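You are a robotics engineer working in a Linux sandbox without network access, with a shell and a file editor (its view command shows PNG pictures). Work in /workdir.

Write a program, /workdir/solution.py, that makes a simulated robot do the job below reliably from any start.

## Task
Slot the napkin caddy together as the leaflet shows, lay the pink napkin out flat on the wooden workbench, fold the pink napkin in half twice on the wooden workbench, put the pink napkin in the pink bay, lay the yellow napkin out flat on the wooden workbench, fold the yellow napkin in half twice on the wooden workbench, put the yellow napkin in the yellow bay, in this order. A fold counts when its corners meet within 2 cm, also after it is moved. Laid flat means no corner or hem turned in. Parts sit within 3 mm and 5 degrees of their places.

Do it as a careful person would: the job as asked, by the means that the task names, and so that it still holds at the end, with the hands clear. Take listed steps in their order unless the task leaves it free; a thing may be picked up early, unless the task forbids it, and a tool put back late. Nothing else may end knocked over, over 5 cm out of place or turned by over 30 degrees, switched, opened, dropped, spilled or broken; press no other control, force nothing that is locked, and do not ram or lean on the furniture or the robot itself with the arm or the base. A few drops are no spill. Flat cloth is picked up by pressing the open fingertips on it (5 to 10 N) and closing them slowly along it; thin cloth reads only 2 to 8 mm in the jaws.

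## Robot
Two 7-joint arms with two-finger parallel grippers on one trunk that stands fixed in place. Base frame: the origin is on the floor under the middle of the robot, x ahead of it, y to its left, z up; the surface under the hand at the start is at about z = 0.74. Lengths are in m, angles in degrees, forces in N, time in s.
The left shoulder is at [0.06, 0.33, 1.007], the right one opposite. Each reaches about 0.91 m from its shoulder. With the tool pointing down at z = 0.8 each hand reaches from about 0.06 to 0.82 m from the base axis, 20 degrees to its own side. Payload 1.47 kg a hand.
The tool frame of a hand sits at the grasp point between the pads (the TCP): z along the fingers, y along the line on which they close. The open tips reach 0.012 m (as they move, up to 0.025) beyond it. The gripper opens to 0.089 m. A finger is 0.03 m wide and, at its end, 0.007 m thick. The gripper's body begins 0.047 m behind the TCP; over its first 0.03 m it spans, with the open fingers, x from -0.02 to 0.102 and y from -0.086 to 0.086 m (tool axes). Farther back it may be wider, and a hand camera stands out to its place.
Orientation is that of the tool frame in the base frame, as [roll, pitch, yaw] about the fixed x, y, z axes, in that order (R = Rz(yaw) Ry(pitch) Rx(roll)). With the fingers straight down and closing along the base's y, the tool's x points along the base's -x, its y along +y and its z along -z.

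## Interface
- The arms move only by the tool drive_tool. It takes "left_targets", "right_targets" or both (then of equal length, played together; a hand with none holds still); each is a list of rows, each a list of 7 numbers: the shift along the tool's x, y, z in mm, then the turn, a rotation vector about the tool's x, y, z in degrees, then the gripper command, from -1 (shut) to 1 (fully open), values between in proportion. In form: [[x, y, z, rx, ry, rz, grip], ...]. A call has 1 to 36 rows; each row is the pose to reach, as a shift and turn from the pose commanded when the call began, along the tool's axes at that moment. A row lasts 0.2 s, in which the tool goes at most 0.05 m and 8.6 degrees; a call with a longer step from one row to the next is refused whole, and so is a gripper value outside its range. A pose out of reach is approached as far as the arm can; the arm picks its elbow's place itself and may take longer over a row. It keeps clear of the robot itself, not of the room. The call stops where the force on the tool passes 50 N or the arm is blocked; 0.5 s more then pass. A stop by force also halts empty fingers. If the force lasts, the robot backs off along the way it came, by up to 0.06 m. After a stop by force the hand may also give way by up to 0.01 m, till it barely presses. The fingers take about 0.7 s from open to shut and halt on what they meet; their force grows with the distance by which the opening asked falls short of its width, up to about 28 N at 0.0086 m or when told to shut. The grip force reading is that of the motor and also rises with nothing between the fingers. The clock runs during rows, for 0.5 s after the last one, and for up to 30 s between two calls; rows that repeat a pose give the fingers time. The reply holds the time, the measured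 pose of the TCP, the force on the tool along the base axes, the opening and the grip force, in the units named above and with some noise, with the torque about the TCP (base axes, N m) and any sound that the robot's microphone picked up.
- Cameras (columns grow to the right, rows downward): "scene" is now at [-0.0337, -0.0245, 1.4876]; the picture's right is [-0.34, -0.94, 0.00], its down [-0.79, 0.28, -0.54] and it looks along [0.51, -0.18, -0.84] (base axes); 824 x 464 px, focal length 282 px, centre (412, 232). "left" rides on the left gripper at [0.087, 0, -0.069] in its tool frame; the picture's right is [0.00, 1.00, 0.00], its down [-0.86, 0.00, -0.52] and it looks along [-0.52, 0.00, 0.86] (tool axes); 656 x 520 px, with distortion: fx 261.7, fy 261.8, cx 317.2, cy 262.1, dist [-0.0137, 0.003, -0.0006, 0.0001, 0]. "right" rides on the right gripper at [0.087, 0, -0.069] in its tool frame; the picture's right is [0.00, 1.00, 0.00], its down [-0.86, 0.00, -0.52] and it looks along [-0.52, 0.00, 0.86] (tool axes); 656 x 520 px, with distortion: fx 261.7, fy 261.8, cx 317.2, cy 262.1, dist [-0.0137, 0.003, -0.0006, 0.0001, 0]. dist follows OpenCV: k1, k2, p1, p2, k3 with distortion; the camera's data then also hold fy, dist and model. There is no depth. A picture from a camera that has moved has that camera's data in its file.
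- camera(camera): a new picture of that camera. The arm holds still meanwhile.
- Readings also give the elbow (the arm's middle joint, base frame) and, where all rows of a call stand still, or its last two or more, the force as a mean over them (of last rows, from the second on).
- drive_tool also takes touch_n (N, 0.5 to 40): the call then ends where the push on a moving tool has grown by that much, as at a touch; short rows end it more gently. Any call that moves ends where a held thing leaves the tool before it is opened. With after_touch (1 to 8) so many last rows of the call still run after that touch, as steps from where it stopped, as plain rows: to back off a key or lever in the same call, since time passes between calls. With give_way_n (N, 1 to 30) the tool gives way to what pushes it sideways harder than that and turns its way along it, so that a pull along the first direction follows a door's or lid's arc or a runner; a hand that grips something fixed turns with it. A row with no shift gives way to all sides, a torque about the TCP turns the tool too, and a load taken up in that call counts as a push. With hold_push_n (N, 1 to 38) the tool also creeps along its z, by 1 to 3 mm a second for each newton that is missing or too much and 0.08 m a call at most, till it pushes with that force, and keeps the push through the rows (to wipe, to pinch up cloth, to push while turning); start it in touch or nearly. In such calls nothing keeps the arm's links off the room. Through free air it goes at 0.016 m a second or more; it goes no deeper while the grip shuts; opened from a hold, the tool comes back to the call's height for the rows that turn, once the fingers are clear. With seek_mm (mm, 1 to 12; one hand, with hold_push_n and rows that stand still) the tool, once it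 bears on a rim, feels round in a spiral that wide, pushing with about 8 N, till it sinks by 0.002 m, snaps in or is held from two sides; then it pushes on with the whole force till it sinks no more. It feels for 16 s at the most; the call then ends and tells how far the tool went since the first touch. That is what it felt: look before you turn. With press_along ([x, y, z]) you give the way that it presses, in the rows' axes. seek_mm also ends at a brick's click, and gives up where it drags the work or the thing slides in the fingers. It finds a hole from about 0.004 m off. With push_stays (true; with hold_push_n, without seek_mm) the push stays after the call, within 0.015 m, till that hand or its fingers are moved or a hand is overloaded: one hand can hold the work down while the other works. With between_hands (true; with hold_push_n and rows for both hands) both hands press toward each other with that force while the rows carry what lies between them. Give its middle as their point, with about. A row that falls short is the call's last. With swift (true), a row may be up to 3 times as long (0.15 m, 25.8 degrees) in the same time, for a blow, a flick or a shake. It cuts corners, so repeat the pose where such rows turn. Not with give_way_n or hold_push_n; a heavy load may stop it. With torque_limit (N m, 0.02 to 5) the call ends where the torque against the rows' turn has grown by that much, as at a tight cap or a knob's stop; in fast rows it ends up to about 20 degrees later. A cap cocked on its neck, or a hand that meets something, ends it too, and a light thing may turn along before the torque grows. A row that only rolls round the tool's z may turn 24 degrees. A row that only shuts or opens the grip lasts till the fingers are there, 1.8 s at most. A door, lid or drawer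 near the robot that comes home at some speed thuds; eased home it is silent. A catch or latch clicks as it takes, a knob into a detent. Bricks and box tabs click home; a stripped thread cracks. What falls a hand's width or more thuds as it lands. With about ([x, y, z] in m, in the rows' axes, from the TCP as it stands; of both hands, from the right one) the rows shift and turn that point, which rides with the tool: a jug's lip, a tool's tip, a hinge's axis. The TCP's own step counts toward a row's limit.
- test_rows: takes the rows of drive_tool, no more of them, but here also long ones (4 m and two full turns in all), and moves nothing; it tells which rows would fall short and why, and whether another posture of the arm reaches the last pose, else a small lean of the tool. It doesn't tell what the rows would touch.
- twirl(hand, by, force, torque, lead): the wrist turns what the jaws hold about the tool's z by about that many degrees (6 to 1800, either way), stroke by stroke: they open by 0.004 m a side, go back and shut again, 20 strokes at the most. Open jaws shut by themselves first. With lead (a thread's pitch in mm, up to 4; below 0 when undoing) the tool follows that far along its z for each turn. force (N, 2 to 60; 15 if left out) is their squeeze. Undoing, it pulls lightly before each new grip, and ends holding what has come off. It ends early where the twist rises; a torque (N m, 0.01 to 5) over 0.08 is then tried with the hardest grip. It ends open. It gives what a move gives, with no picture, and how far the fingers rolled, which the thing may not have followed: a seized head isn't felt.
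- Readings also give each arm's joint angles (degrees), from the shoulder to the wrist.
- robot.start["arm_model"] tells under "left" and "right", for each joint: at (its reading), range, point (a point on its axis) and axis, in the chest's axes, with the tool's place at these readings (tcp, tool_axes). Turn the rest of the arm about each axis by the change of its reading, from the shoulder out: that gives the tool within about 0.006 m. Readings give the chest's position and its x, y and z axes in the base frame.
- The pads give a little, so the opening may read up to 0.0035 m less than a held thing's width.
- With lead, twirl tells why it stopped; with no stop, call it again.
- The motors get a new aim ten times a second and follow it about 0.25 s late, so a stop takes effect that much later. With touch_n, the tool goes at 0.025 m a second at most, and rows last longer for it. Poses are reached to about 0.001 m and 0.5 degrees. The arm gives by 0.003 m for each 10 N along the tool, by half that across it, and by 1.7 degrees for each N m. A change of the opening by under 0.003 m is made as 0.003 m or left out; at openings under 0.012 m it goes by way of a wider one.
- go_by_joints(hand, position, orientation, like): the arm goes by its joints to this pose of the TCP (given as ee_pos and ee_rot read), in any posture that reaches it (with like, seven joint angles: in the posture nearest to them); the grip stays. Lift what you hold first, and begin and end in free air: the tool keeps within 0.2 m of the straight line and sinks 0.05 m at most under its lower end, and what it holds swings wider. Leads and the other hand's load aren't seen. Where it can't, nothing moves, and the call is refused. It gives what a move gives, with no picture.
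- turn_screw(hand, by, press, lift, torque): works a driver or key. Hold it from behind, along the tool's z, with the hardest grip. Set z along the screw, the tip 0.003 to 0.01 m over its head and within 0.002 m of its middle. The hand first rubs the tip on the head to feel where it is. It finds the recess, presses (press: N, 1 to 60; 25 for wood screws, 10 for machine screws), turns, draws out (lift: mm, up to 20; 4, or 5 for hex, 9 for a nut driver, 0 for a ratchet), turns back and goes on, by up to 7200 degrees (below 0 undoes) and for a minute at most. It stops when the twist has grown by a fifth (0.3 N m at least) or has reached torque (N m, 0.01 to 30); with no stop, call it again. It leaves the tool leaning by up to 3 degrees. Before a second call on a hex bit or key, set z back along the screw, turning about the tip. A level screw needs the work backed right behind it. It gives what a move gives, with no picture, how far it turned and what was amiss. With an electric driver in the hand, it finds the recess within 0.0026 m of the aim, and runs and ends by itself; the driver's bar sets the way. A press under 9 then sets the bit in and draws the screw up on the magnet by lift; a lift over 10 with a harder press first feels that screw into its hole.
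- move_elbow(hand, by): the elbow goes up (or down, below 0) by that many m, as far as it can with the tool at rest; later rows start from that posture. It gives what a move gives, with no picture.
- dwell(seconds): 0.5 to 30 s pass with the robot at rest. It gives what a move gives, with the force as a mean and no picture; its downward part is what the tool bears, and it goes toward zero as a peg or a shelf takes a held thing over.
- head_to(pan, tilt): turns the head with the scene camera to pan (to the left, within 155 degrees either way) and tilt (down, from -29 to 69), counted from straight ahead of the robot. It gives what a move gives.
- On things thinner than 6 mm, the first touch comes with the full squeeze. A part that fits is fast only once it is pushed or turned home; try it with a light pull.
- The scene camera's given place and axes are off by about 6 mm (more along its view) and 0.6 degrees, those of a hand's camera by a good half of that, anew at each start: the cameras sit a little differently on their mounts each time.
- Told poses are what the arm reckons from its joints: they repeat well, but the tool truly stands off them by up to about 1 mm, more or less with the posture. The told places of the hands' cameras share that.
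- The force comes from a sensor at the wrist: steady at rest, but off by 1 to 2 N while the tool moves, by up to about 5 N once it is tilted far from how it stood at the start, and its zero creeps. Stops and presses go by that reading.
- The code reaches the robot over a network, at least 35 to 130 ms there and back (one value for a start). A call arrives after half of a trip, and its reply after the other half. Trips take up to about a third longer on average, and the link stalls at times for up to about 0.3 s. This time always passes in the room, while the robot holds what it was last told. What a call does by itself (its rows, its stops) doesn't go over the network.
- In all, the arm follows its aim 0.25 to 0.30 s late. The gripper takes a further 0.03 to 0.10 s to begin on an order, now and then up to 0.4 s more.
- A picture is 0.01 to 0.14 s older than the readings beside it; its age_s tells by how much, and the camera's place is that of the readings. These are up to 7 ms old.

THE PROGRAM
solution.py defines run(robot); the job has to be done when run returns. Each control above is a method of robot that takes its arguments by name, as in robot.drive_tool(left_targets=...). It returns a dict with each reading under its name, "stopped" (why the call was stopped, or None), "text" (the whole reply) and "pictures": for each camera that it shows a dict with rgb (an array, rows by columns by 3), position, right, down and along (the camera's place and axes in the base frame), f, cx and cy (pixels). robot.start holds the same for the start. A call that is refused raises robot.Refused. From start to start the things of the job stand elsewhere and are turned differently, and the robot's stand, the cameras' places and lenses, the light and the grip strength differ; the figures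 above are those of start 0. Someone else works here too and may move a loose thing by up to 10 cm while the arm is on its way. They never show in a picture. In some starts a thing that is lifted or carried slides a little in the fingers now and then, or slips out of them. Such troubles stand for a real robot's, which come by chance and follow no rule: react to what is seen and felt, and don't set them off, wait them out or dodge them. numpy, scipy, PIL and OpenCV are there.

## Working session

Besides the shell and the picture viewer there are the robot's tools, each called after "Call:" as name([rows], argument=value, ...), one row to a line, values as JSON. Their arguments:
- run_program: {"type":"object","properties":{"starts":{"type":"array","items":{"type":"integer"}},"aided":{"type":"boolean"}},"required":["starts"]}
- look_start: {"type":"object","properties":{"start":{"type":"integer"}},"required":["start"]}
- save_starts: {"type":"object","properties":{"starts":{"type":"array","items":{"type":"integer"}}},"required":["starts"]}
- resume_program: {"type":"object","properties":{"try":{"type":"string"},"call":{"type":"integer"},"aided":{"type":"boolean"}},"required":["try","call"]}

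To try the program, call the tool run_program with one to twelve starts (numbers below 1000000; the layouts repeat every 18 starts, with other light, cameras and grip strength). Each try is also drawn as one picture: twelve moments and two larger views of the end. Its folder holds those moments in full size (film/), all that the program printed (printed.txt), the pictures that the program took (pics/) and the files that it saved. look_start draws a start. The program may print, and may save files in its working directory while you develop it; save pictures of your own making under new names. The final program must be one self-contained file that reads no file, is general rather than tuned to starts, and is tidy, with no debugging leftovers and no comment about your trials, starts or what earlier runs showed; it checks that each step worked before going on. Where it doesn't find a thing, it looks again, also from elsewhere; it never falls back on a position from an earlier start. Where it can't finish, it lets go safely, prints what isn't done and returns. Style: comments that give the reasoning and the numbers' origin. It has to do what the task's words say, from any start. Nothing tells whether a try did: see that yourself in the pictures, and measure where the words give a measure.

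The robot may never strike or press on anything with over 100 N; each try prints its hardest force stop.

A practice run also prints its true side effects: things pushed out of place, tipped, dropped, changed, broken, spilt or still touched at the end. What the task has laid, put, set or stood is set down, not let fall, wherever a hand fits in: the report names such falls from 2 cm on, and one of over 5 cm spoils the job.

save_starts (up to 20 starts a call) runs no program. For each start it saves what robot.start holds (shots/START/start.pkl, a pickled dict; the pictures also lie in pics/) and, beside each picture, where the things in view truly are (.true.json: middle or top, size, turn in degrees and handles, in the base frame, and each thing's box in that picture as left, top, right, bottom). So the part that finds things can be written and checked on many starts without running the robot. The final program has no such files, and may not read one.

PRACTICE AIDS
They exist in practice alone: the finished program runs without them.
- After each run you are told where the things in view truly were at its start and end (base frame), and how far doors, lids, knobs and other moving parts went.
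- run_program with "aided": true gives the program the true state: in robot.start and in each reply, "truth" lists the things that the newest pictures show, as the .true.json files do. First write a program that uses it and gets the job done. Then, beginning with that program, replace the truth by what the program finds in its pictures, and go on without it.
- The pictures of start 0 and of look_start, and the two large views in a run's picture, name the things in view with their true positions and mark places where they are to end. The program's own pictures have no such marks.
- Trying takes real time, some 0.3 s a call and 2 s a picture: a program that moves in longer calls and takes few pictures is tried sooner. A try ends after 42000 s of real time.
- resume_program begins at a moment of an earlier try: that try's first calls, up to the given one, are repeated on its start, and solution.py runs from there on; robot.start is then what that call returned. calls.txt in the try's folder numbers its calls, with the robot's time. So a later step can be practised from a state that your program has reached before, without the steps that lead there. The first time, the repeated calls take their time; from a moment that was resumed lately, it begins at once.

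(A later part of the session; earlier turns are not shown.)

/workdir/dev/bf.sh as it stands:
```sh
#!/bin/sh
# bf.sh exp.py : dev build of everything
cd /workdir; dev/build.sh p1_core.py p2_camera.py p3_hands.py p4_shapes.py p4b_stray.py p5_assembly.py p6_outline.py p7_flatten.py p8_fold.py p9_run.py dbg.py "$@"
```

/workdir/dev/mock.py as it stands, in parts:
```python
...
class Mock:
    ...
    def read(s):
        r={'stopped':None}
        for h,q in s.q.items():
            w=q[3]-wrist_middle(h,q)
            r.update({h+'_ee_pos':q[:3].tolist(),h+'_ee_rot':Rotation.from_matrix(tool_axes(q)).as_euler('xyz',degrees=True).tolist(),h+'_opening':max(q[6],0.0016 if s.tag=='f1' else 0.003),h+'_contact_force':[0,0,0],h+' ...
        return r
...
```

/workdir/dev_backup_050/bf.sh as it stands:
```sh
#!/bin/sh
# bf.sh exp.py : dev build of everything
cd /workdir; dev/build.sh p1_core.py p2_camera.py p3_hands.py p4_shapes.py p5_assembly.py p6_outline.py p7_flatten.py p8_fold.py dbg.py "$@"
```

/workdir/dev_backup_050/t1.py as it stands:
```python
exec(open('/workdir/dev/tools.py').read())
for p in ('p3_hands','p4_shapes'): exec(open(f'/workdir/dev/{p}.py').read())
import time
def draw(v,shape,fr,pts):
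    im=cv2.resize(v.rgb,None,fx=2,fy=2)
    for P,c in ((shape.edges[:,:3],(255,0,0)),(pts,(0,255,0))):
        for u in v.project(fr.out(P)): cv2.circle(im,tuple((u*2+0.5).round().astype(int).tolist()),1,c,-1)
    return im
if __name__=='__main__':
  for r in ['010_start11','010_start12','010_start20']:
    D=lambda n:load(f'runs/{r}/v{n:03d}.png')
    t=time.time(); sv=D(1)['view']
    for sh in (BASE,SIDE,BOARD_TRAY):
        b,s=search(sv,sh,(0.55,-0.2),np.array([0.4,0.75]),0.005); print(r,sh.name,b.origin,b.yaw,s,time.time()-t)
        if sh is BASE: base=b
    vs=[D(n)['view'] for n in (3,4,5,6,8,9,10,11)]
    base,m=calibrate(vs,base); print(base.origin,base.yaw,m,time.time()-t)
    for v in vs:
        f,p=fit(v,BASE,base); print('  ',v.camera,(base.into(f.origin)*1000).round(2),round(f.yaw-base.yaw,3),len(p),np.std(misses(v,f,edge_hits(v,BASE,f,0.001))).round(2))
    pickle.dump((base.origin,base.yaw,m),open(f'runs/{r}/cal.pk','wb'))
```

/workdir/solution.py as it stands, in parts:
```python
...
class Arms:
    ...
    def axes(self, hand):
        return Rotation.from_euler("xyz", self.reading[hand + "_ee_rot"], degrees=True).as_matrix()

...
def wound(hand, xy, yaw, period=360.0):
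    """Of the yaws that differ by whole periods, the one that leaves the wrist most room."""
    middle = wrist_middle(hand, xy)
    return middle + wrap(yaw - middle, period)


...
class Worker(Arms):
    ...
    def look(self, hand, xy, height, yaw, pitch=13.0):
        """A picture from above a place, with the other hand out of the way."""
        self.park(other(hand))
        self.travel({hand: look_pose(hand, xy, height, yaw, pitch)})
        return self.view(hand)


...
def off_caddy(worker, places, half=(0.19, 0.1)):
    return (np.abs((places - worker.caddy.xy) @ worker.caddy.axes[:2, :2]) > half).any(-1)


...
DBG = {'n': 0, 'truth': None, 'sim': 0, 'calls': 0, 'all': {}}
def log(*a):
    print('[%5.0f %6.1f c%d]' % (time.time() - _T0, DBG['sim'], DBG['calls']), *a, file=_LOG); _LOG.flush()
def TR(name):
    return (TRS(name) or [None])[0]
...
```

```bash
cd /workdir; n=$(grep -n "_run(Spy(robot))" solution.py | cut -d: -f1); tail -n +$((n+1)) solution.py | head -12
cat > dev/exp65.py <<'EOF'
_lip=lip_heights
def lip_heights(worker,colour,space,outline):
    if DBG['truth'] is None: return _lip(worker,colour,space,outline)
    c=np.array(TR(colour+' napkin')['own_corners']); n=DBG['n']
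    far=np.argsort(-c[:,0]); o=sorted(far[:2],key=lambda i:-c[i,1])+sorted(far[2:],key=lambda i:-c[i,1])
    true=c[o,2].reshape(2,2)-0.741
    m=_lip(worker,colour,space,outline)
    log('LIPS',colour,n,(1000*true).round().astype(int).ravel().tolist(),(1000*m).round().astype(int).ravel().tolist())
    return m
_cs=corner_shade
def corner_shade(outline,folded,toward):
    v=_cs(outline,folded,toward); worker=DBG['worker']
    if DBG['truth'] is None: return v
    bay=not off_caddy(worker,folded.middle)
    if folded.size.max()<0.17 and DBG.get('stereo')!=(DBG.get('round'),bay):
        DBG['stereo']=(DBG.get('round'),bay); axes=np.array([folded.ahead,folded.left]); sg=np.sign(axes@toward)
        place=folded.middle+(folded.size/2-0.008)*sg@axes; hand='right' if bay else 'left'
        log('STEREO','bay' if bay else 'bench',DBG['colour'],DBG['n'],json.dumps([folded.middle.tolist(),folded.size.tolist(),float(folded.yaw),sg.tolist(),float(v),TR(DBG['colour']+' napkin')['own_corners'],[int(i) for i in DBG['order']]]))
        yaw=wound(hand,folded.middle,worker.caddy.yaw+90,180) if bay else 90
        for k,a in ((-0.04,0),(0,0),(0.04,0),(0,0.05)):
            worker.look(hand,place+k*folded.left-a*sg[0]*folded.ahead*(1 if bay else -0.6),0.175,yaw,22)
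    return 1.0 if bay and DBG['colour']=='yellow' else 0.0
_ho=hand_over
def hand_over(worker,depth):
    global HELD_AT
    if DBG['truth'] is not None:
        DBG['ho']=DBG.get('ho',DBG['salt'])+1
        HELD_AT=0.058 if DBG['ho']%2==0 else 0.046
    log('NOTE held at',HELD_AT)
    return _ho(worker,depth)
_ff=first_fold
def first_fold(*a):
    DBG['round']=DBG.get('round',0)+1
    return _ff(*a)
_sn=stow_napkin
def stow_napkin(worker,colour,later):
    DBG['worker']=worker
    if DBG['truth'] is not None: DBG['limit']=2500
    return _sn(worker,colour,later)
EOF
dev/bf.sh exp65.py; cat dev/t1.py; python3 -c "__name__='x'; exec(open('dev/mock.py').read())" | head -20
```

```text
DBG['limit']=2600
_lip=lip_heights
def lip_heights(worker,colour,space,outline):
    c=np.array(TR(colour+' napkin')['own_corners']); n=DBG['n']
    far=np.argsort(-c[:,0]); o=sorted(far[:2],key=lambda i:-c[i,1])+sorted(far[2:],key=lambda i:-c[i,1])
    true=c[o,2].reshape(2,2)-0.741
    m=_lip(worker,colour,space,outline)
    log('LIPS',colour,n,(1000*true).round().astype(int).ravel().tolist(),(1000*m).round().astype(int).ravel().tolist())
    return m
_cs=corner_shade
def corner_shade(outline,folded,toward):
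    v=_cs(outline,folded,toward); worker=DBG['worker']
exec(open('/workdir/dev/tools.py').read())
for p in ('p3_hands','p4_shapes','p4b_stray'): exec(open(f'/workdir/dev/{p}.py').read())
import time
def draw(v,shape,fr,pts):
    im=cv2.resize(v.rgb,None,fx=2,fy=2)
    for P,c in ((shape.edges[:,:3],(255,0,0)),(pts,(0,255,0))):
        for u in v.project(fr.out(P)): cv2.circle(im,tuple((u*2+0.5).round().astype(int).tolist()),1,c,-1)
    return im
if __name__=='__main__':
  for r in ['010_start11','010_start12','010_start20']:
    D=lambda n:load(f'runs/{r}/v{n:03d}.png')
    t=time.time(); sv=D(1)['view']
    for sh in (BASE,SIDE,BOARD_TRAY):
        b,s=search(sv,sh,(0.55,-0.2),np.array([0.4,0.75]),0.005); print(r,sh.name,b.origin,b.yaw,s,time.time()-t)
        if sh is BASE: base=b
    vs=[D(n)['view'] for n in (3,4,5,6,8,9,10,11)]
    base,m=calibrate(vs,base); print(base.origin,base.yaw,m,time.time()-t)
    for v in vs:
        f,p=fit(v,BASE,base); print('  ',v.camera,(base.into(f.origin)*1000).round(2),round(f.yaw-base.yaw,3),len(p),np.std(misses(v,f,edge_hits(v,BASE,f,0.001))).round(2))
    pickle.dump((base.origin,base.yaw,m),open(f'runs/{r}/cal.pk','wb'))
0 0 llllllll [] {('baypink', 'right', 'wrist'): np.float64(-28.603)}
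1 0 llllllll [] {('baypink', 'right', 'wrist'): np.float64(-12.836), ('lip', 'right', 'wrist'): np.float64(-12.836)}
2 0 llllllll [] {}
3 0 llllllll [] {}
4 -2 llllllll [] {('baypink', 'right', 'wrist'): np.float64(-5.292), ('lip', 'right', 'wrist'): np.float64(-5.292)}
5 0 llllllll [] {('baypink', 'right', 'wrist'): np.float64(-12.836), ('lip', 'right', 'wrist'): np.float64(-12.836)}
6 0 llllllll [] {('baypink', 'right', 'wrist'): np.float64(-12.836), ('lip', 'right', 'wrist'): np.float64(-12.836)}
7 0 llllllll [] {('baypink', 'right', 'wrist'): np.float64(-4.339), ('lip', 'right', 'wrist'): np.float64(-4.339)}
8 -5 llllllll [] {}
9 2 llllllll [] {('baypink', 'right', 'wrist'): np.float64(-6.581), ('lip', 'right', 'wrist'): np.float64(-6.581)}
10 0 llllllll [] {('baypink', 'right', 'wrist'): np.float64(-3.018), ('lip', 'right', 'wrist'): np.float64(-3.018)}
11 183 llllllll [] {('bayyellow', 'right', 'wrist'): np.float64(-16.062), ('lip', 'right', 'wrist'): np.float64(-16.062)}
12 -12 llllllll [] {('baypink', 'right', 'wrist'): np.float64(-20.597), ('lip', 'right', 'wrist'): np.float64(-20.597)}
13 0 llllllll [] {}
14 0 llllllll [] {('baypink', 'right', 'wrist'): np.float64(-5.324), ('lip', 'right', 'wrist'): np.float64(-5.324)}
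15 0 llllllll [] {('baypink', 'right', 'wrist'): np.float64(-12.836), ('lip', 'right', 'wrist'): np.float64(-12.836)}
16 0 llllllll [] {('baypink', 'right', 'wrist'): np.float64(-3.018), ('lip', 'right', 'wrist'): np.float64(-3.018)}
17 0 llllllll [] {('baypink', 'right', 'wrist'): np.float64(-3.018), ('lip', 'right', 'wrist'): np.float64(-3.018)}
```

```bash
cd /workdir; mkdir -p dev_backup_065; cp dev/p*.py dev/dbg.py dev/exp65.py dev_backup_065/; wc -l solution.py
```

```text
2237 solution.py
```

Call:
run_program(starts=[192,193,194,195,196,197,198,199,200,201,202,203], aided=true)

```text
start 192: the program ran to its end; ended at 2515 s after 1372 calls; force stops 0; side effects: none; picture: runs/065_start192/film.png
truly, at the start (base frame, m): caddy side middle [0.412, -0.651, 0.762], turned -91.0 degrees; caddy side middle [0.414, -0.601, 0.762], turned 89.0 degrees; caddy end board middle [0.543, -0.17, 0.776], turned -90.0 degrees; caddy end board middle [0.603, -0.17, 0.776], turned -90.0 degrees; caddy divider middle [0.663, -0.17, 0.796], turned -90.0 degrees; pink napkin middle [0.377, 0.083, 0.758], its own corners [[0.348, 0.072, 0.741], [0.3, 0.033, 0.742], [0.385, 0.015, 0.741], [0.453, 0.19, 0.742]], 31% lying open; wooden workbench top [0.598, -0.51, 0.74], turned -90.0 degrees; pink bay top [0.366, -0.399, 0.748], turned -102.0 degrees; yellow napkin middle [0.571, 0.121, 0.756], its own corners [[0.608, 0.228, 0.753], [0.58, 0.17, 0.741], [0.482, 0.016, 0.741], [0.56, 0.151, 0.777]], 22% lying open; yellow bay top [0.53, -0.433, 0.748], turned -102.0 degrees; napkin caddy middle [0.448, -0.416, 0.756], turned -102.0 degrees; narrow tray middle [0.413, -0.626, 0.747], turned -91.0 degrees; board tray middle [0.603, -0.17, 0.751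], turned -90.0 degrees; leaflet middle [0.813, -0.243, 0.873], turned -89.0 degrees
truly, at the end (base frame, m): caddy side middle [0.391, -0.514, 0.764], turned -101.0 degrees; caddy side middle [0.423, -0.343, 0.764], turned 79.0 degrees; caddy end board middle [0.572, -0.459, 0.778], turned -101.0 degrees; caddy end board middle [0.243, -0.397, 0.778], turned -101.0 degrees; caddy divider middle [0.407, -0.429, 0.798], turned -101.0 degrees; pink napkin middle [0.328, -0.418, 0.751], its own corners [[0.375, -0.488, 0.749], [0.372, -0.494, 0.749], [0.373, -0.49, 0.758], [0.361, -0.486, 0.752]], 27% lying open; wooden workbench top [0.598, -0.51, 0.74], turned -90.0 degrees; pink bay top [0.326, -0.413, 0.748], turned -101.0 degrees; yellow napkin middle [0.316, -0.103, 0.751], its own corners [[0.272, 0.035, 0.748], [0.326, -0.06, 0.748], [0.407, -0.212, 0.748], [0.355, -0.064, 0.75]], 34% lying open; yellow bay top [0.49, -0.444, 0.748], turned -101.0 degrees; narrow tray middle [0.413, -0.626, 0.747], turned -91.0 degrees; napkin caddy middle [0.408, -0.428, 0.756], turned -101.0 degrees
Not done: lay out, fold and put away the yellow napkin (dev time limit).

start 193: the program ran to its end; ended at 2517 s after 1372 calls; force stops 0; side effects: none; picture: runs/065_start193/film.png
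truly, at the start (base frame, m): caddy side middle [0.496, -0.418, 0.762], turned -95.0 degrees; caddy side middle [0.5, -0.368, 0.762], turned 85.0 degrees; caddy end board middle [0.596, 0.027, 0.776], turned -78.0 degrees; caddy end board middle [0.654, 0.04, 0.776], turned -78.0 degrees; caddy divider middle [0.713, 0.052, 0.796], turned -78.0 degrees; pink napkin middle [0.358, 0.397, 0.757], its own corners [[0.323, 0.418, 0.741], [0.324, 0.327, 0.744], [0.426, 0.416, 0.741], [0.366, 0.498, 0.741]], 27% lying open; wooden workbench top [0.648, -0.26, 0.74], turned -90.0 degrees; pink bay top [0.389, -0.19, 0.748], turned -90.0 degrees; yellow napkin middle [0.614, 0.359, 0.761], its own corners [[0.634, 0.469, 0.753], [0.629, 0.394, 0.741], [0.556, 0.257, 0.741], [0.614, 0.412, 0.778]], 23% lying open; yellow bay top [0.556, -0.19, 0.748], turned -90.0 degrees; napkin caddy middle [0.473, -0.19, 0.756], turned -90.0 degrees; narrow tray middle [0.498, -0.393, 0.747], turned -95.0 degrees; board tray middle [0.654, 0.04, 0.751], turned -78.0 degrees
truly, at the end (base frame, m): caddy side middle [0.475, -0.311, 0.764], turned -94.0 degrees; caddy side middle [0.488, -0.138, 0.764], turned 86.0 degrees; caddy end board middle [0.315, -0.213, 0.778], turned -94.0 degrees; caddy end board middle [0.648, -0.236, 0.778], turned -94.0 degrees; caddy divider middle [0.481, -0.225, 0.798], turned -94.0 degrees; pink napkin middle [0.4, -0.223, 0.752], its own corners [[0.457, -0.289, 0.749], [0.45, -0.292, 0.749], [0.454, -0.286, 0.759], [0.449, -0.283, 0.762]], 26% lying open; wooden workbench top [0.648, -0.26, 0.74], turned -90.0 degrees; pink bay top [0.398, -0.218, 0.748], turned -94.0 degrees; yellow napkin middle [0.435, 0.13, 0.75], its own corners [[0.497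, 0.249, 0.77], [0.281, 0.162, 0.741], [0.483, 0.085, 0.74], [0.471, 0.088, 0.748]], 52% lying open; yellow bay top [0.564, -0.231, 0.748], turned -94.0 degrees; narrow tray middle [0.498, -0.394, 0.747], turned -95.0 degrees
Not done: lay out, fold and put away the yellow napkin (dev time limit).

start 194: the program ran to its end; ended at 2531 s after 1422 calls; force stops 0; side effects: none; picture: runs/065_start194/film.png
truly, at the start (base frame, m): caddy side middle [0.517, -0.445, 0.762], turned -89.0 degrees; caddy side middle [0.517, -0.395, 0.762], turned 91.0 degrees; caddy end board middle [0.648, 0.022, 0.776], turned -103.0 degrees; caddy end board middle [0.706, 0.008, 0.776], turned -103.0 degrees; caddy divider middle [0.765, -0.005, 0.796], turned -103.0 degrees; pink napkin middle [0.451, 0.324, 0.758], its own corners [[0.44, 0.317, 0.744], [0.382, 0.256, 0.751], [0.488, 0.257, 0.741], [0.531, 0.432, 0.741]], 36% lying open; wooden workbench top [0.698, -0.31, 0.74], turned -90.0 degrees; pink bay top [0.439, -0.24, 0.748], turned -90.0 degrees; yellow napkin middle [0.725, 0.288, 0.755], its own corners [[0.774, 0.382, 0.755], [0.74, 0.326, 0.741], [0.639, 0.191, 0.741], [0.768, 0.342, 0.785]], 25% lying open; yellow bay top [0.606, -0.24, 0.748], turned -90.0 degrees; napkin caddy middle [0.523, -0.24, 0.756], turned -90.0 degrees; narrow tray middle [0.517, -0.42, 0.747], turned -89.0 degrees; board tray middle [0.706, 0.008, 0.751], turned -103.0 degrees
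truly, at the end (base frame, m): caddy side middle [0.52, -0.363, 0.764], turned -94.0 degrees; caddy side middle [0.533, -0.19, 0.764], turned 86.0 degrees; caddy end board middle [0.359, -0.265, 0.778], turned -94.0 degrees; caddy end board middle [0.692, -0.289, 0.778], turned -94.0 degrees; caddy divider middle [0.526, -0.277, 0.798], turned -94.0 degrees; pink napkin middle [0.44, -0.272, 0.752], its own corners [[0.489, -0.339, 0.764], [0.491, -0.34, 0.757], [0.496, -0.334, 0.753], [0.503, -0.33, 0.754]], 27% lying open; wooden workbench top [0.698, -0.31, 0.74], turned -90.0 degrees; pink bay top [0.443, -0.271, 0.748], turned -94.0 degrees; yellow napkin middle [0.409, 0.287, 0.745], its own corners [[0.342, 0.223, 0.743], [0.347, 0.231, 0.741], [0.363, 0.233, 0.761], [0.358, 0.243, 0.745]], 26% lying open; narrow tray middle [0.517, -0.429, 0.747], turned -92.0 degrees
Not done: lay out, fold and put away the yellow napkin (dev time limit).

start 195: the program ran to its end; ended at 2511 s after 1396 calls; force stops 0; side effects: none; picture: runs/065_start195/film.png
truly, at the start (base frame, m): caddy side middle [0.482, -0.497, 0.762], turned -90.0 degrees; caddy side middle [0.482, -0.447, 0.762], turned 90.0 degrees; caddy end board middle [0.57, -0.039, 0.776], turned -90.0 degrees; caddy end board middle [0.63, -0.039, 0.776], turned -90.0 degrees; caddy divider middle [0.69, -0.039, 0.796], turned -90.0 degrees; pink napkin middle [0.375, 0.245, 0.764], its own corners [[0.355, 0.245, 0.741], [0.325, 0.181, 0.743], [0.38, 0.2, 0.741], [0.388, 0.342, 0.741]], 19% lying open; wooden workbench top [0.648, -0.36, 0.74], turned -90.0 degrees; pink bay top [0.389, -0.29, 0.748], turned -90.0 degrees; yellow napkin middle [0.615, 0.284,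 0.76], its own corners [[0.643, 0.381, 0.741], [0.617, 0.324, 0.741], [0.561, 0.173, 0.741], [0.643, 0.338, 0.776]], 21% lying open; yellow bay top [0.556, -0.29, 0.748], turned -90.0 degrees; napkin caddy middle [0.473, -0.29, 0.756], turned -90.0 degrees; board tray middle [0.63, -0.039, 0.751], turned -90.0 degrees; narrow tray middle [0.482, -0.472, 0.747], turned -90.0 degrees
truly, at the end (base frame, m): caddy side middle [0.476, -0.409, 0.764], turned -94.0 degrees; caddy side middle [0.488, -0.236, 0.764], turned 86.0 degrees; caddy end board middle [0.315, -0.31, 0.778], turned -94.0 degrees; caddy end board middle [0.648, -0.334, 0.778], turned -94.0 degrees; caddy divider middle [0.482, -0.322, 0.798], turned -94.0 degrees; pink napkin middle [0.4, -0.318, 0.752], its own corners [[0.45, -0.383, 0.763], [0.463, -0.379, 0.749], [0.456, -0.382, 0.749], [0.449, -0.385, 0.756]], 26% lying open; wooden workbench top [0.648, -0.36, 0.74], turned -90.0 degrees; pink bay top [0.398, -0.316, 0.748], turned -94.0 degrees; yellow napkin middle [0.356, 0.301, 0.742], its own corners [[0.294, 0.175, 0.745], [0.297, 0.173, 0.746], [0.294, 0.427, 0.736], [0.296, 0.424, 0.733]], 49% lying open; yellow bay top [0.565, -0.328, 0.748], turned -94.0 degrees; narrow tray middle [0.482, -0.476, 0.747], turned -91.0 degrees; napkin caddy middle [0.482, -0.322, 0.756], turned -94.0 degrees
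Not done: lay out, fold and put away the yellow napkin (dev time limit).

start 196: the program ran to its end; ended at 2539 s after 1347 calls; force stops 0; side effects: none; picture: runs/065_start196/film.png
truly, at the start (base frame, m): caddy side middle [0.464, -0.469, 0.762], turned -84.0 degrees; caddy side middle [0.459, -0.419, 0.762], turned 96.0 degrees; caddy end board middle [0.541, -0.022, 0.776], turned -80.0 degrees; caddy end board middle [0.6, -0.012, 0.776], turned -80.0 degrees; caddy divider middle [0.659, -0.001, 0.796], turned -80.0 degrees; pink napkin middle [0.344, 0.329, 0.76], its own corners [[0.316, 0.347, 0.741], [0.279, 0.285, 0.742], [0.377, 0.278, 0.74], [0.373, 0.424, 0.741]], 28% lying open; wooden workbench top [0.598, -0.31, 0.74], turned -90.0 degrees; pink bay top [0.339, -0.24, 0.748], turned -90.0 degrees; yellow napkin middle [0.544, 0.315, 0.753], its own corners [[0.552, 0.43, 0.769], [0.538, 0.368, 0.741], [0.48, 0.197, 0.755], [0.605, 0.344, 0.741]], 30% lying open; yellow bay top [0.506, -0.24, 0.748], turned -90.0 degrees; napkin caddy middle [0.423, -0.24, 0.756], turned -90.0 degrees; board tray middle [0.6, -0.012, 0.751], turned -80.0 degrees; narrow tray middle [0.462, -0.444, 0.747], turned -84.0 degrees
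truly, at the end (base frame, m): caddy side middle [0.473, -0.395, 0.764], turned -95.0 degrees; caddy side middle [0.489, -0.223, 0.764], turned 85.0 degrees; caddy end board middle [0.315, -0.294, 0.778], turned -95.0 degrees; caddy end board middle [0.647, -0.324, 0.778], turned -95.0 degrees; caddy divider middle [0.481, -0.309, 0.798], turned -95.0 degrees; pink napkin middle [0.397, -0.311, 0.751], its own corners [[0.456, -0.376, 0.751], [0.451, -0.373, 0.753], [0.449, -0.376, 0.755], [0.461, -0.371, 0.751]], 27% lying open; wooden workbench top [0.598, -0.31, 0.74], turned -90.0 degrees; pink bay top [0.398, -0.301, 0.748], turned -95.0 degrees; yellow napkin middle [0.278, 0.099, 0.743], its own corners [[0.212, -0.026, 0.747], [0.218, -0.025, 0.746], [0.218, 0.229, 0.741], [0.218, 0.225, 0.742]], 49% lying open; narrow tray middle [0.464, -0.467, 0.747], turned -90.0 degrees; napkin caddy middle [0.481, -0.309, 0.756], turned -95.0 degrees
Not done: lay out, fold and put away the yellow napkin (dev time limit).

start 197: the program ran to its end; ended at 2459 s after 1392 calls; force stops 1, the hardest at 71 N; side effects: none; picture: runs/065_start197/film.png
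truly, at the start (base frame, m): caddy side middle [0.419, -0.454, 0.762], turned -86.0 degrees; caddy side middle [0.415, -0.404, 0.762], turned 94.0 degrees; caddy end board middle [0.547, 0.009, 0.776], turned -90.0 degrees; caddy end board middle [0.607, 0.009, 0.776], turned -90.0 degrees; caddy divider middle [0.667, 0.009, 0.796], turned -90.0 degrees; pink napkin middle [0.35, 0.296, 0.756], its own corners [[0.349, 0.317, 0.741], [0.338, 0.249, 0.741], [0.425, 0.206, 0.742], [0.384, 0.396, 0.741]], 29% lying open; wooden workbench top [0.598, -0.31, 0.74], turned -90.0 degrees; pink bay top [0.339, -0.24, 0.748], turned -90.0 degrees; yellow napkin middle [0.605, 0.267, 0.752], its own corners [[0.632, 0.382, 0.758], [0.611, 0.313, 0.741], [0.525, 0.181, 0.769], [0.682, 0.284, 0.741]], 30% lying open; yellow bay top [0.506, -0.24, 0.748], turned -90.0 degrees; napkin caddy middle [0.423, -0.24, 0.756], turned -90.0 degrees; board tray middle [0.607, 0.009, 0.751], turned -90.0 degrees; narrow tray middle [0.417, -0.429, 0.747], turned -86.0 degrees; leaflet middle [0.856, -0.084, 0.873], turned -83.0 degrees
truly, at the end (base frame, m): caddy side middle [0.448, -0.328, 0.764], turned -92.0 degrees; caddy side middle [0.455, -0.153, 0.764], turned 88.0 degrees; caddy end board middle [0.285, -0.234, 0.778], turned -92.0 degrees; caddy end board middle [0.618, -0.247, 0.778], turned -92.0 degrees; caddy divider middle [0.398, -0.244, 0.77], turned -91.0 degrees; pink napkin middle [0.369, -0.237, 0.751], its own corners [[0.423, -0.298, 0.754], [0.433, -0.294, 0.749], [0.425, -0.301, 0.752], [0.426, -0.3, 0.754]], 27% lying open; wooden workbench top [0.598, -0.31, 0.74], turned -90.0 degrees; pink bay top [0.368, -0.237, 0.748], turned -92.0 degrees; yellow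 napkin middle [0.475, -0.352, 0.762], its own corners [[0.406, -0.361, 0.751], [0.414, -0.373, 0.754], [0.409, -0.34, 0.774], [0.409, -0.345, 0.767]], 14% lying open; yellow bay top [0.535, -0.244, 0.748], turned -92.0 degrees; narrow tray middle [0.418, -0.443, 0.747], turned -90.0 degrees; napkin caddy middle [0.451, -0.241, 0.756], turned -92.0 degrees
Not done: lay out, fold and put away the yellow napkin (no hand reaches a napkin).

start 198: the program ran to its end; ended at 2507 s after 1361 calls; force stops 0; side effects: none; picture: runs/065_start198/film.png
truly, at the start (base frame, m): caddy side middle [0.473, -0.596, 0.762], turned -88.0 degrees; caddy side middle [0.471, -0.546, 0.762], turned 92.0 degrees; caddy end board middle [0.615, -0.133, 0.776], turned -97.0 degrees; caddy end board middle [0.674, -0.14, 0.776], turned -97.0 degrees; caddy divider middle [0.734, -0.148, 0.796], turned -97.0 degrees; pink napkin middle [0.435, 0.223, 0.755], its own corners [[0.406, 0.239, 0.749], [0.371, 0.152, 0.75], [0.509, 0.192, 0.741], [0.485, 0.332, 0.719]], 32% lying open; wooden workbench top [0.648, -0.46, 0.74], turned -90.0 degrees; pink bay top [0.389, -0.39, 0.748], turned -90.0 degrees; yellow napkin middle [0.672, 0.172, 0.76], its own corners [[0.677, 0.279, 0.743], [0.652, 0.215, 0.741], [0.625, 0.058, 0.741], [0.714, 0.198, 0.767]], 20% lying open; yellow bay top [0.556, -0.39, 0.748], turned -90.0 degrees; napkin caddy middle [0.473, -0.39, 0.756], turned -90.0 degrees; narrow tray middle [0.472, -0.571, 0.747], turned -88.0 degrees; board tray middle [0.674, -0.14, 0.751], turned -97.0 degrees
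truly, at the end (base frame, m): caddy side middle [0.437, -0.499, 0.764], turned -88.0 degrees; caddy side middle [0.431, -0.325, 0.764], turned 92.0 degrees; caddy end board middle [0.601, -0.407, 0.778], turned -88.0 degrees; caddy end board middle [0.267, -0.417, 0.778], turned -88.0 degrees; caddy divider middle [0.434, -0.413, 0.798], turned -88.0 degrees; pink napkin middle [0.352, -0.414, 0.751], its own corners [[0.414, -0.471, 0.76], [0.413, -0.474, 0.758], [0.415, -0.47, 0.754], [0.41, -0.469, 0.75]], 26% lying open; pink bay top [0.351, -0.415, 0.748], turned -88.0 degrees; yellow napkin middle [0.389, -0.058, 0.742], its own corners [[0.515, -0.184, 0.75], [0.514, 0.066, 0.741], [0.263, 0.068, 0.744], [0.265, -0.187, 0.741]], 98% lying open; yellow bay top [0.518, -0.409, 0.748], turned -88.0 degrees; narrow tray middle [0.472, -0.571, 0.747], turned -88.0 degrees; napkin caddy middle [0.434, -0.412, 0.756], turned -88.0 degrees
Not done: lay out, fold and put away the yellow napkin (dev time limit).

start 199: the program ran to its end; ended at 2520 s after 1443 calls; force stops 0; side effects: none; picture: runs/065_start199/film.png
truly, at the start (base frame, m): caddy side middle [0.487, -0.492, 0.762], turned -94.0 degrees; caddy side middle [0.49, -0.442, 0.762], turned 86.0 degrees; caddy end board middle [0.581, -0.057, 0.776], turned -91.0 degrees; caddy end board middle [0.641, -0.058, 0.776], turned -91.0 degrees; caddy divider middle [0.701, -0.06, 0.796], turned -91.0 degrees; pink napkin middle [0.404, 0.218, 0.755], its own corners [[0.386, 0.216, 0.741], [0.377, 0.146, 0.746], [0.484, 0.205, 0.741], [0.42, 0.342, 0.741]], 36% lying open; wooden workbench top [0.648, -0.36, 0.74], turned -90.0 degrees; pink bay top [0.389, -0.29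, 0.748], turned -90.0 degrees; yellow napkin middle [0.616, 0.237, 0.751], its own corners [[0.705, 0.324, 0.758], [0.649, 0.292, 0.741], [0.525, 0.172, 0.741], [0.525, 0.289, 0.741]], 35% lying open; yellow bay top [0.556, -0.29, 0.748], turned -90.0 degrees; napkin caddy middle [0.473, -0.29, 0.756], turned -90.0 degrees; board tray middle [0.641, -0.058, 0.751], turned -91.0 degrees; narrow tray middle [0.488, -0.467, 0.747], turned -94.0 degrees
truly, at the end (base frame, m): caddy side middle [0.48, -0.413, 0.764], turned -94.0 degrees; caddy side middle [0.493, -0.239, 0.764], turned 86.0 degrees; caddy end board middle [0.32, -0.314, 0.778], turned -94.0 degrees; caddy end board middle [0.653, -0.338, 0.778], turned -94.0 degrees; caddy divider middle [0.486, -0.326, 0.798], turned -94.0 degrees; pink napkin middle [0.403, -0.327, 0.752], its own corners [[0.463, -0.392, 0.749], [0.466, -0.388, 0.749], [0.456, -0.39, 0.756], [0.452, -0.394, 0.751]], 27% lying open; wooden workbench top [0.648, -0.36, 0.74], turned -90.0 degrees; pink bay top [0.403, -0.32, 0.748], turned -94.0 degrees; yellow napkin middle [0.395, 0.078, 0.742], its own corners [[0.514, -0.049, 0.751], [0.52, 0.197, 0.752], [0.275, 0.207, 0.744], [0.267, -0.04, 0.746]], 95% lying open; yellow bay top [0.57, -0.332, 0.748], turned -94.0 degrees; narrow tray middle [0.489, -0.472, 0.747], turned -95.0 degrees; napkin caddy middle [0.486, -0.326, 0.756], turned -94.0 degrees
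Not done: lay out, fold and put away the yellow napkin (dev time limit).

start 200: the program ran to its end; ended at 2525 s after 1382 calls; force stops 0; side effects: none; picture: runs/065_start200/film.png
truly, at the start (base frame, m): caddy side middle [0.497, -0.35, 0.762], turned -92.0 degrees; caddy side middle [0.498, -0.3, 0.762], turned 88.0 degrees; caddy end board middle [0.596, 0.091, 0.776], turned -96.0 degrees; caddy end board middle [0.655, 0.085, 0.776], turned -96.0 degrees; caddy divider middle [0.715, 0.079, 0.796], turned -96.0 degrees; pink napkin middle [0.417, 0.412, 0.76], its own corners [[0.404, 0.396, 0.748], [0.34, 0.342, 0.742], [0.463, 0.373, 0.741], [0.469, 0.506, 0.741]], 25% lying open; wooden workbench top [0.648, -0.21, 0.74], turned -90.0 degrees; pink bay top [0.389, -0.14, 0.748], turned -90.0 degrees; yellow napkin middle [0.631, 0.355, 0.757], its own corners [[0.664, 0.46, 0.754], [0.644, 0.394, 0.741], [0.56, 0.293, 0.741], [0.672, 0.395, 0.759]], 21% lying open; yellow bay top [0.556, -0.14, 0.748], turned -90.0 degrees; napkin caddy middle [0.473, -0.14, 0.756], turned -90.0 degrees; narrow tray middle [0.498, -0.325, 0.747], turned -92.0 degrees; board tray middle [0.655, 0.085, 0.751], turned -96.0 degrees
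truly, at the end (base frame, m): caddy side middle [0.482, -0.244, 0.764], turned -92.0 degrees; caddy side middle [0.487, -0.07, 0.764], turned 88.0 degrees; caddy end board middle [0.318, -0.152, 0.778], turned -92.0 degrees; caddy end board middle [0.651, -0.163, 0.778], turned -92.0 degrees; caddy divider middle [0.484, -0.157, 0.798], turned -92.0 degrees; pink napkin middle [0.402, -0.161, 0.752], its own corners [[0.464, -0.224, 0.749], [0.454, -0.227, 0.75], [0.458, -0.227, 0.751], [0.456, -0.223, 0.752]], 27% lying open; wooden workbench top [0.648, -0.21, 0.74], turned -90.0 degrees; pink bay top [0.401, -0.155, 0.748], turned -92.0 degrees; yellow napkin middle [0.391, 0.209, 0.742], its own corners [[0.265, 0.335, 0.746], [0.265, 0.083, 0.741], [0.502, 0.085, 0.751], [0.514, 0.326, 0.741]], 97% lying open; yellow bay top [0.568, -0.16, 0.748], turned -92.0 degrees; narrow tray middle [0.498, -0.327, 0.747], turned -93.0 degrees
Not done: lay out, fold and put away the yellow napkin (dev time limit).

start 201: the program ran to its end; ended at 2517 s after 1384 calls; force stops 0; side effects: none; picture: runs/065_start201/film.png
truly, at the start (base frame, m): caddy side middle [0.553, -0.348, 0.762], turned -88.0 degrees; caddy side middle [0.551, -0.298, 0.762], turned 92.0 degrees; caddy end board middle [0.615, 0.111, 0.776], turned -90.0 degrees; caddy end board middle [0.675, 0.111, 0.776], turned -90.0 degrees; caddy divider middle [0.735, 0.111, 0.796], turned -90.0 degrees; pink napkin middle [0.47, 0.436, 0.76], its own corners [[0.451, 0.489, 0.741], [0.429, 0.393, 0.74], [0.532, 0.409, 0.741], [0.48, 0.537, 0.741]], 24% lying open; wooden workbench top [0.698, -0.21, 0.74], turned -90.0 degrees; pink bay top [0.439, -0.14, 0.748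], turned -90.0 degrees; yellow napkin middle [0.668, 0.355, 0.759], its own corners [[0.716, 0.447, 0.756], [0.672, 0.395, 0.741], [0.582, 0.295, 0.741], [0.718, 0.369, 0.773]], 21% lying open; yellow bay top [0.606, -0.14, 0.748], turned -90.0 degrees; napkin caddy middle [0.523, -0.14, 0.756], turned -90.0 degrees; narrow tray middle [0.552, -0.323, 0.747], turned -88.0 degrees; board tray middle [0.675, 0.111, 0.751], turned -90.0 degrees
truly, at the end (base frame, m): caddy side middle [0.533, -0.26, 0.764], turned -93.0 degrees; caddy side middle [0.542, -0.086, 0.764], turned 87.0 degrees; caddy end board middle [0.371, -0.164, 0.778], turned -93.0 degrees; caddy end board middle [0.705, -0.181, 0.778], turned -93.0 degrees; caddy divider middle [0.538, -0.172, 0.798], turned -93.0 degrees; pink napkin middle [0.46, -0.173, 0.751], its own corners [[0.519, -0.236, 0.749], [0.515, -0.228, 0.765], [0.518, -0.235, 0.755], [0.52, -0.237, 0.749]], 26% lying open; wooden workbench top [0.698, -0.21, 0.74], turned -90.0 degrees; pink bay top [0.455, -0.168, 0.748], turned -93.0 degrees; yellow napkin middle [0.446, 0.183, 0.742], its own corners [[0.328, 0.049, 0.748], [0.323, 0.296, 0.755], [0.554, 0.315, 0.754], [0.575, 0.077, 0.741]], 95% lying open; yellow bay top [0.621, -0.177, 0.748], turned -93.0 degrees; narrow tray middle [0.553, -0.336, 0.747], turned -92.0 degrees
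Not done: lay out, fold and put away the yellow napkin (dev time limit).

start 202: the program ran to its end; ended at 2539 s after 1350 calls; force stops 0; side effects: none; picture: runs/065_start202/film.png
truly, at the start (base frame, m): caddy side middle [0.495, -0.489, 0.762], turned -97.0 degrees; caddy side middle [0.502, -0.439, 0.762], turned 83.0 degrees; caddy end board middle [0.591, -0.038, 0.776], turned -85.0 degrees; caddy end board middle [0.651, -0.032, 0.776], turned -85.0 degrees; caddy divider middle [0.71, -0.027, 0.796], turned -85.0 degrees; pink napkin middle [0.421, 0.315, 0.758], its own corners [[0.392, 0.321, 0.741], [0.388, 0.233, 0.744], [0.475, 0.303, 0.741], [0.46, 0.403, 0.741]], 28% lying open; wooden workbench top [0.648, -0.36, 0.74], turned -90.0 degrees; pink bay top [0.454, -0.252, 0.748], turned -92.0 degrees; yellow napkin middle [0.653, 0.235, 0.754], its own corners [[0.739, 0.311, 0.742], [0.675, 0.286, 0.74], [0.562, 0.127, 0.743], [0.654, 0.273, 0.741]], 31% lying open; yellow bay top [0.621, -0.258, 0.748], turned -92.0 degrees; napkin caddy middle [0.538, -0.255, 0.756], turned -92.0 degrees; narrow tray middle [0.498, -0.464, 0.747], turned -97.0 degrees; board tray middle [0.651, -0.032, 0.751], turned -85.0 degrees
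truly, at the end (base frame, m): caddy side middle [0.535, -0.39, 0.764], turned -99.0 degrees; caddy side middle [0.562, -0.218, 0.764], turned 81.0 degrees; caddy end board middle [0.383, -0.278, 0.778], turned -99.0 degrees; caddy end board middle [0.713, -0.329, 0.778], turned -99.0 degrees; caddy divider middle [0.548, -0.304, 0.798], turned -99.0 degrees; pink napkin middle [0.468, -0.291, 0.751], its own corners [[0.514, -0.364, 0.75], [0.511, -0.361, 0.752], [0.524, -0.358, 0.749], [0.521, -0.359, 0.749]], 27% lying open; wooden workbench top [0.648, -0.36, 0.74], turned -90.0 degrees; pink bay top [0.466, -0.291, 0.748], turned -99.0 degrees; yellow napkin middle [0.4, 0.097, 0.742], its own corners [[0.269, -0.018, 0.745], [0.284, 0.232, 0.742], [0.523, 0.21, 0.741], [0.505, -0.023, 0.754]], 95% lying open; narrow tray middle [0.498, -0.464, 0.747], turned -97.0 degrees
Not done: lay out, fold and put away the yellow napkin (dev time limit).

start 203: the program ran to its end; ended at 2520 s after 1426 calls; force stops 0; side effects: none; picture: runs/065_start203/film.png
truly, at the start (base frame, m): caddy side middle [0.486, -0.5, 0.762], turned -88.0 degrees; caddy side middle [0.485, -0.45, 0.762], turned 92.0 degrees; caddy end board middle [0.557, -0.025, 0.776], turned -93.0 degrees; caddy end board middle [0.617, -0.027, 0.776], turned -93.0 degrees; caddy divider middle [0.677, -0.03, 0.796], turned -93.0 degrees; pink napkin middle [0.395, 0.307, 0.758], its own corners [[0.366, 0.32, 0.741], [0.319, 0.258, 0.742], [0.416, 0.245, 0.741], [0.452, 0.415, 0.741]], 30% lying open; wooden workbench top [0.648, -0.36, 0.74], turned -90.0 degrees; pink bay top [0.389, -0.29, 0.748], turned -90.0 degrees; yellow napkin middle [0.672, 0.199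, 0.758], its own corners [[0.726, 0.293, 0.757], [0.684, 0.239, 0.74], [0.576, 0.145, 0.741], [0.718, 0.195, 0.762]], 23% lying open; yellow bay top [0.556, -0.29, 0.748], turned -90.0 degrees; napkin caddy middle [0.473, -0.29, 0.756], turned -90.0 degrees; narrow tray middle [0.486, -0.475, 0.747], turned -88.0 degrees; board tray middle [0.617, -0.027, 0.751], turned -93.0 degrees
truly, at the end (base frame, m): caddy side middle [0.513, -0.436, 0.764], turned -94.0 degrees; caddy side middle [0.524, -0.263, 0.764], turned 86.0 degrees; caddy end board middle [0.351, -0.339, 0.778], turned -94.0 degrees; caddy end board middle [0.685, -0.36, 0.778], turned -94.0 degrees; caddy divider middle [0.518, -0.35, 0.798], turned -94.0 degrees; pink napkin middle [0.435, -0.347, 0.752], its own corners [[0.49, -0.409, 0.761], [0.483, -0.41, 0.759], [0.498, -0.408, 0.749], [0.488, -0.401, 0.755]], 26% lying open; wooden workbench top [0.648, -0.36, 0.74], turned -90.0 degrees; pink bay top [0.434, -0.344, 0.748], turned -94.0 degrees; yellow napkin middle [0.392, 0.226, 0.742], its own corners [[0.266, 0.097, 0.746], [0.269, 0.345, 0.753], [0.517, 0.353, 0.745], [0.516, 0.102, 0.751]], 96% lying open; narrow tray middle [0.486, -0.493, 0.747], turned -93.0 degrees; napkin caddy middle [0.518, -0.349, 0.756], turned -94.0 degrees
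Not done: lay out, fold and put away the yellow napkin (dev time limit).
```

```bash
cd /workdir; for d in runs/065_*; do echo $d $(ls $d | wc -l) $(tail -1 $d/log.txt | cut -c1-24); done; ls runs/065_start197 | grep -v '^v'; grep -n "force\|stopped\|blocked" runs/065_start197/log.txt | cut -c1-260 | grep -v "touch" | head; grep -n "SPOILT\|FAILED\|STATE FLAT\|held at" runs/065_start197/log.txt | cut -c1-140
```

```text
runs/065_start192 383 [14096 2515.1 c1372]
runs/065_start193 345 [13895 2516.7 c1372]
runs/065_start194 339 [12923 2530.9 c1422]
runs/065_start195 321 [13151 2510.6 c1396]
runs/065_start196 381 [14112 2539.0 c1347]
runs/065_start197 377 [13839 2458.6 c1392]
runs/065_start198 269 [13005 2506.6 c1361]
runs/065_start199 373 [13665 2519.9 c1443]
runs/065_start200 349 [13630 2524.9 c1382]
runs/065_start201 349 [13828 2516.5 c1383]
runs/065_start202 323 [14020 2538.6 c1349]
runs/065_start203 345 [13640 2519.9 c1426]
calls.txt
film
film.png
log.txt
pics
printed.txt
solution.py
1759:[13721 2420.1 c1363]     r[0.4671, -0.3267, 0.8611][170.2, 0.3, -5.1] F[-0.6, 1.7, -0.2] o0.0032 j7=36 stopped in row 16 (right hand): the force on the tool passed its limit at 71 N (the readings are from after the stop); the commanded pose is now the mea
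454:[ 2803  617.0 c371] STATE FLAT open 0.99 top 0.752 d [249, 244, 252, 248, 351, 350] [[0.215, -0.004, 0.747], [0.221, 0.245, 0.749], [0.4
535:[ 3348  731.7 c432] NOTE held at 0.058
833:[ 5412 1127.3 c658] STATE FLAT open 0.97 top 0.751 d [253, 246, 249, 252, 358, 349] [[0.223, -0.044, 0.741], [0.216, 0.209, 0.747], [0.4
914:[ 6106 1240.5 c719] NOTE held at 0.046
979:[ 6826 1309.2 c766] SPOILT the yellow napkin did not get into its bay folded
1149:[ 8030 1551.1 c898] STATE FLAT open 0.96 top 0.755 d [248, 248, 243, 248, 358, 340] [[0.218, 0.234, 0.741], [0.466, 0.222, 0.75], [0.46
1230:[ 8870 1663.5 c959] NOTE held at 0.058
1284:[ 9760 1725.6 c997] SPOILT the yellow napkin did not get into its bay folded
1650:[12988 2276.3 c1282] STATE FLAT open 0.95 top 0.753 d [246, 245, 242, 249, 355, 338] [[0.462, -0.031, 0.749], [0.216, -0.016, 0.751], [
1732:[13408 2389.4 c1344] NOTE held at 0.046
1781:[13791 2436.3 c1377] SPOILT the yellow napkin did not get into its bay folded
1797:[13833 2454.2 c1390] FAILED no hand reaches a napkin
```

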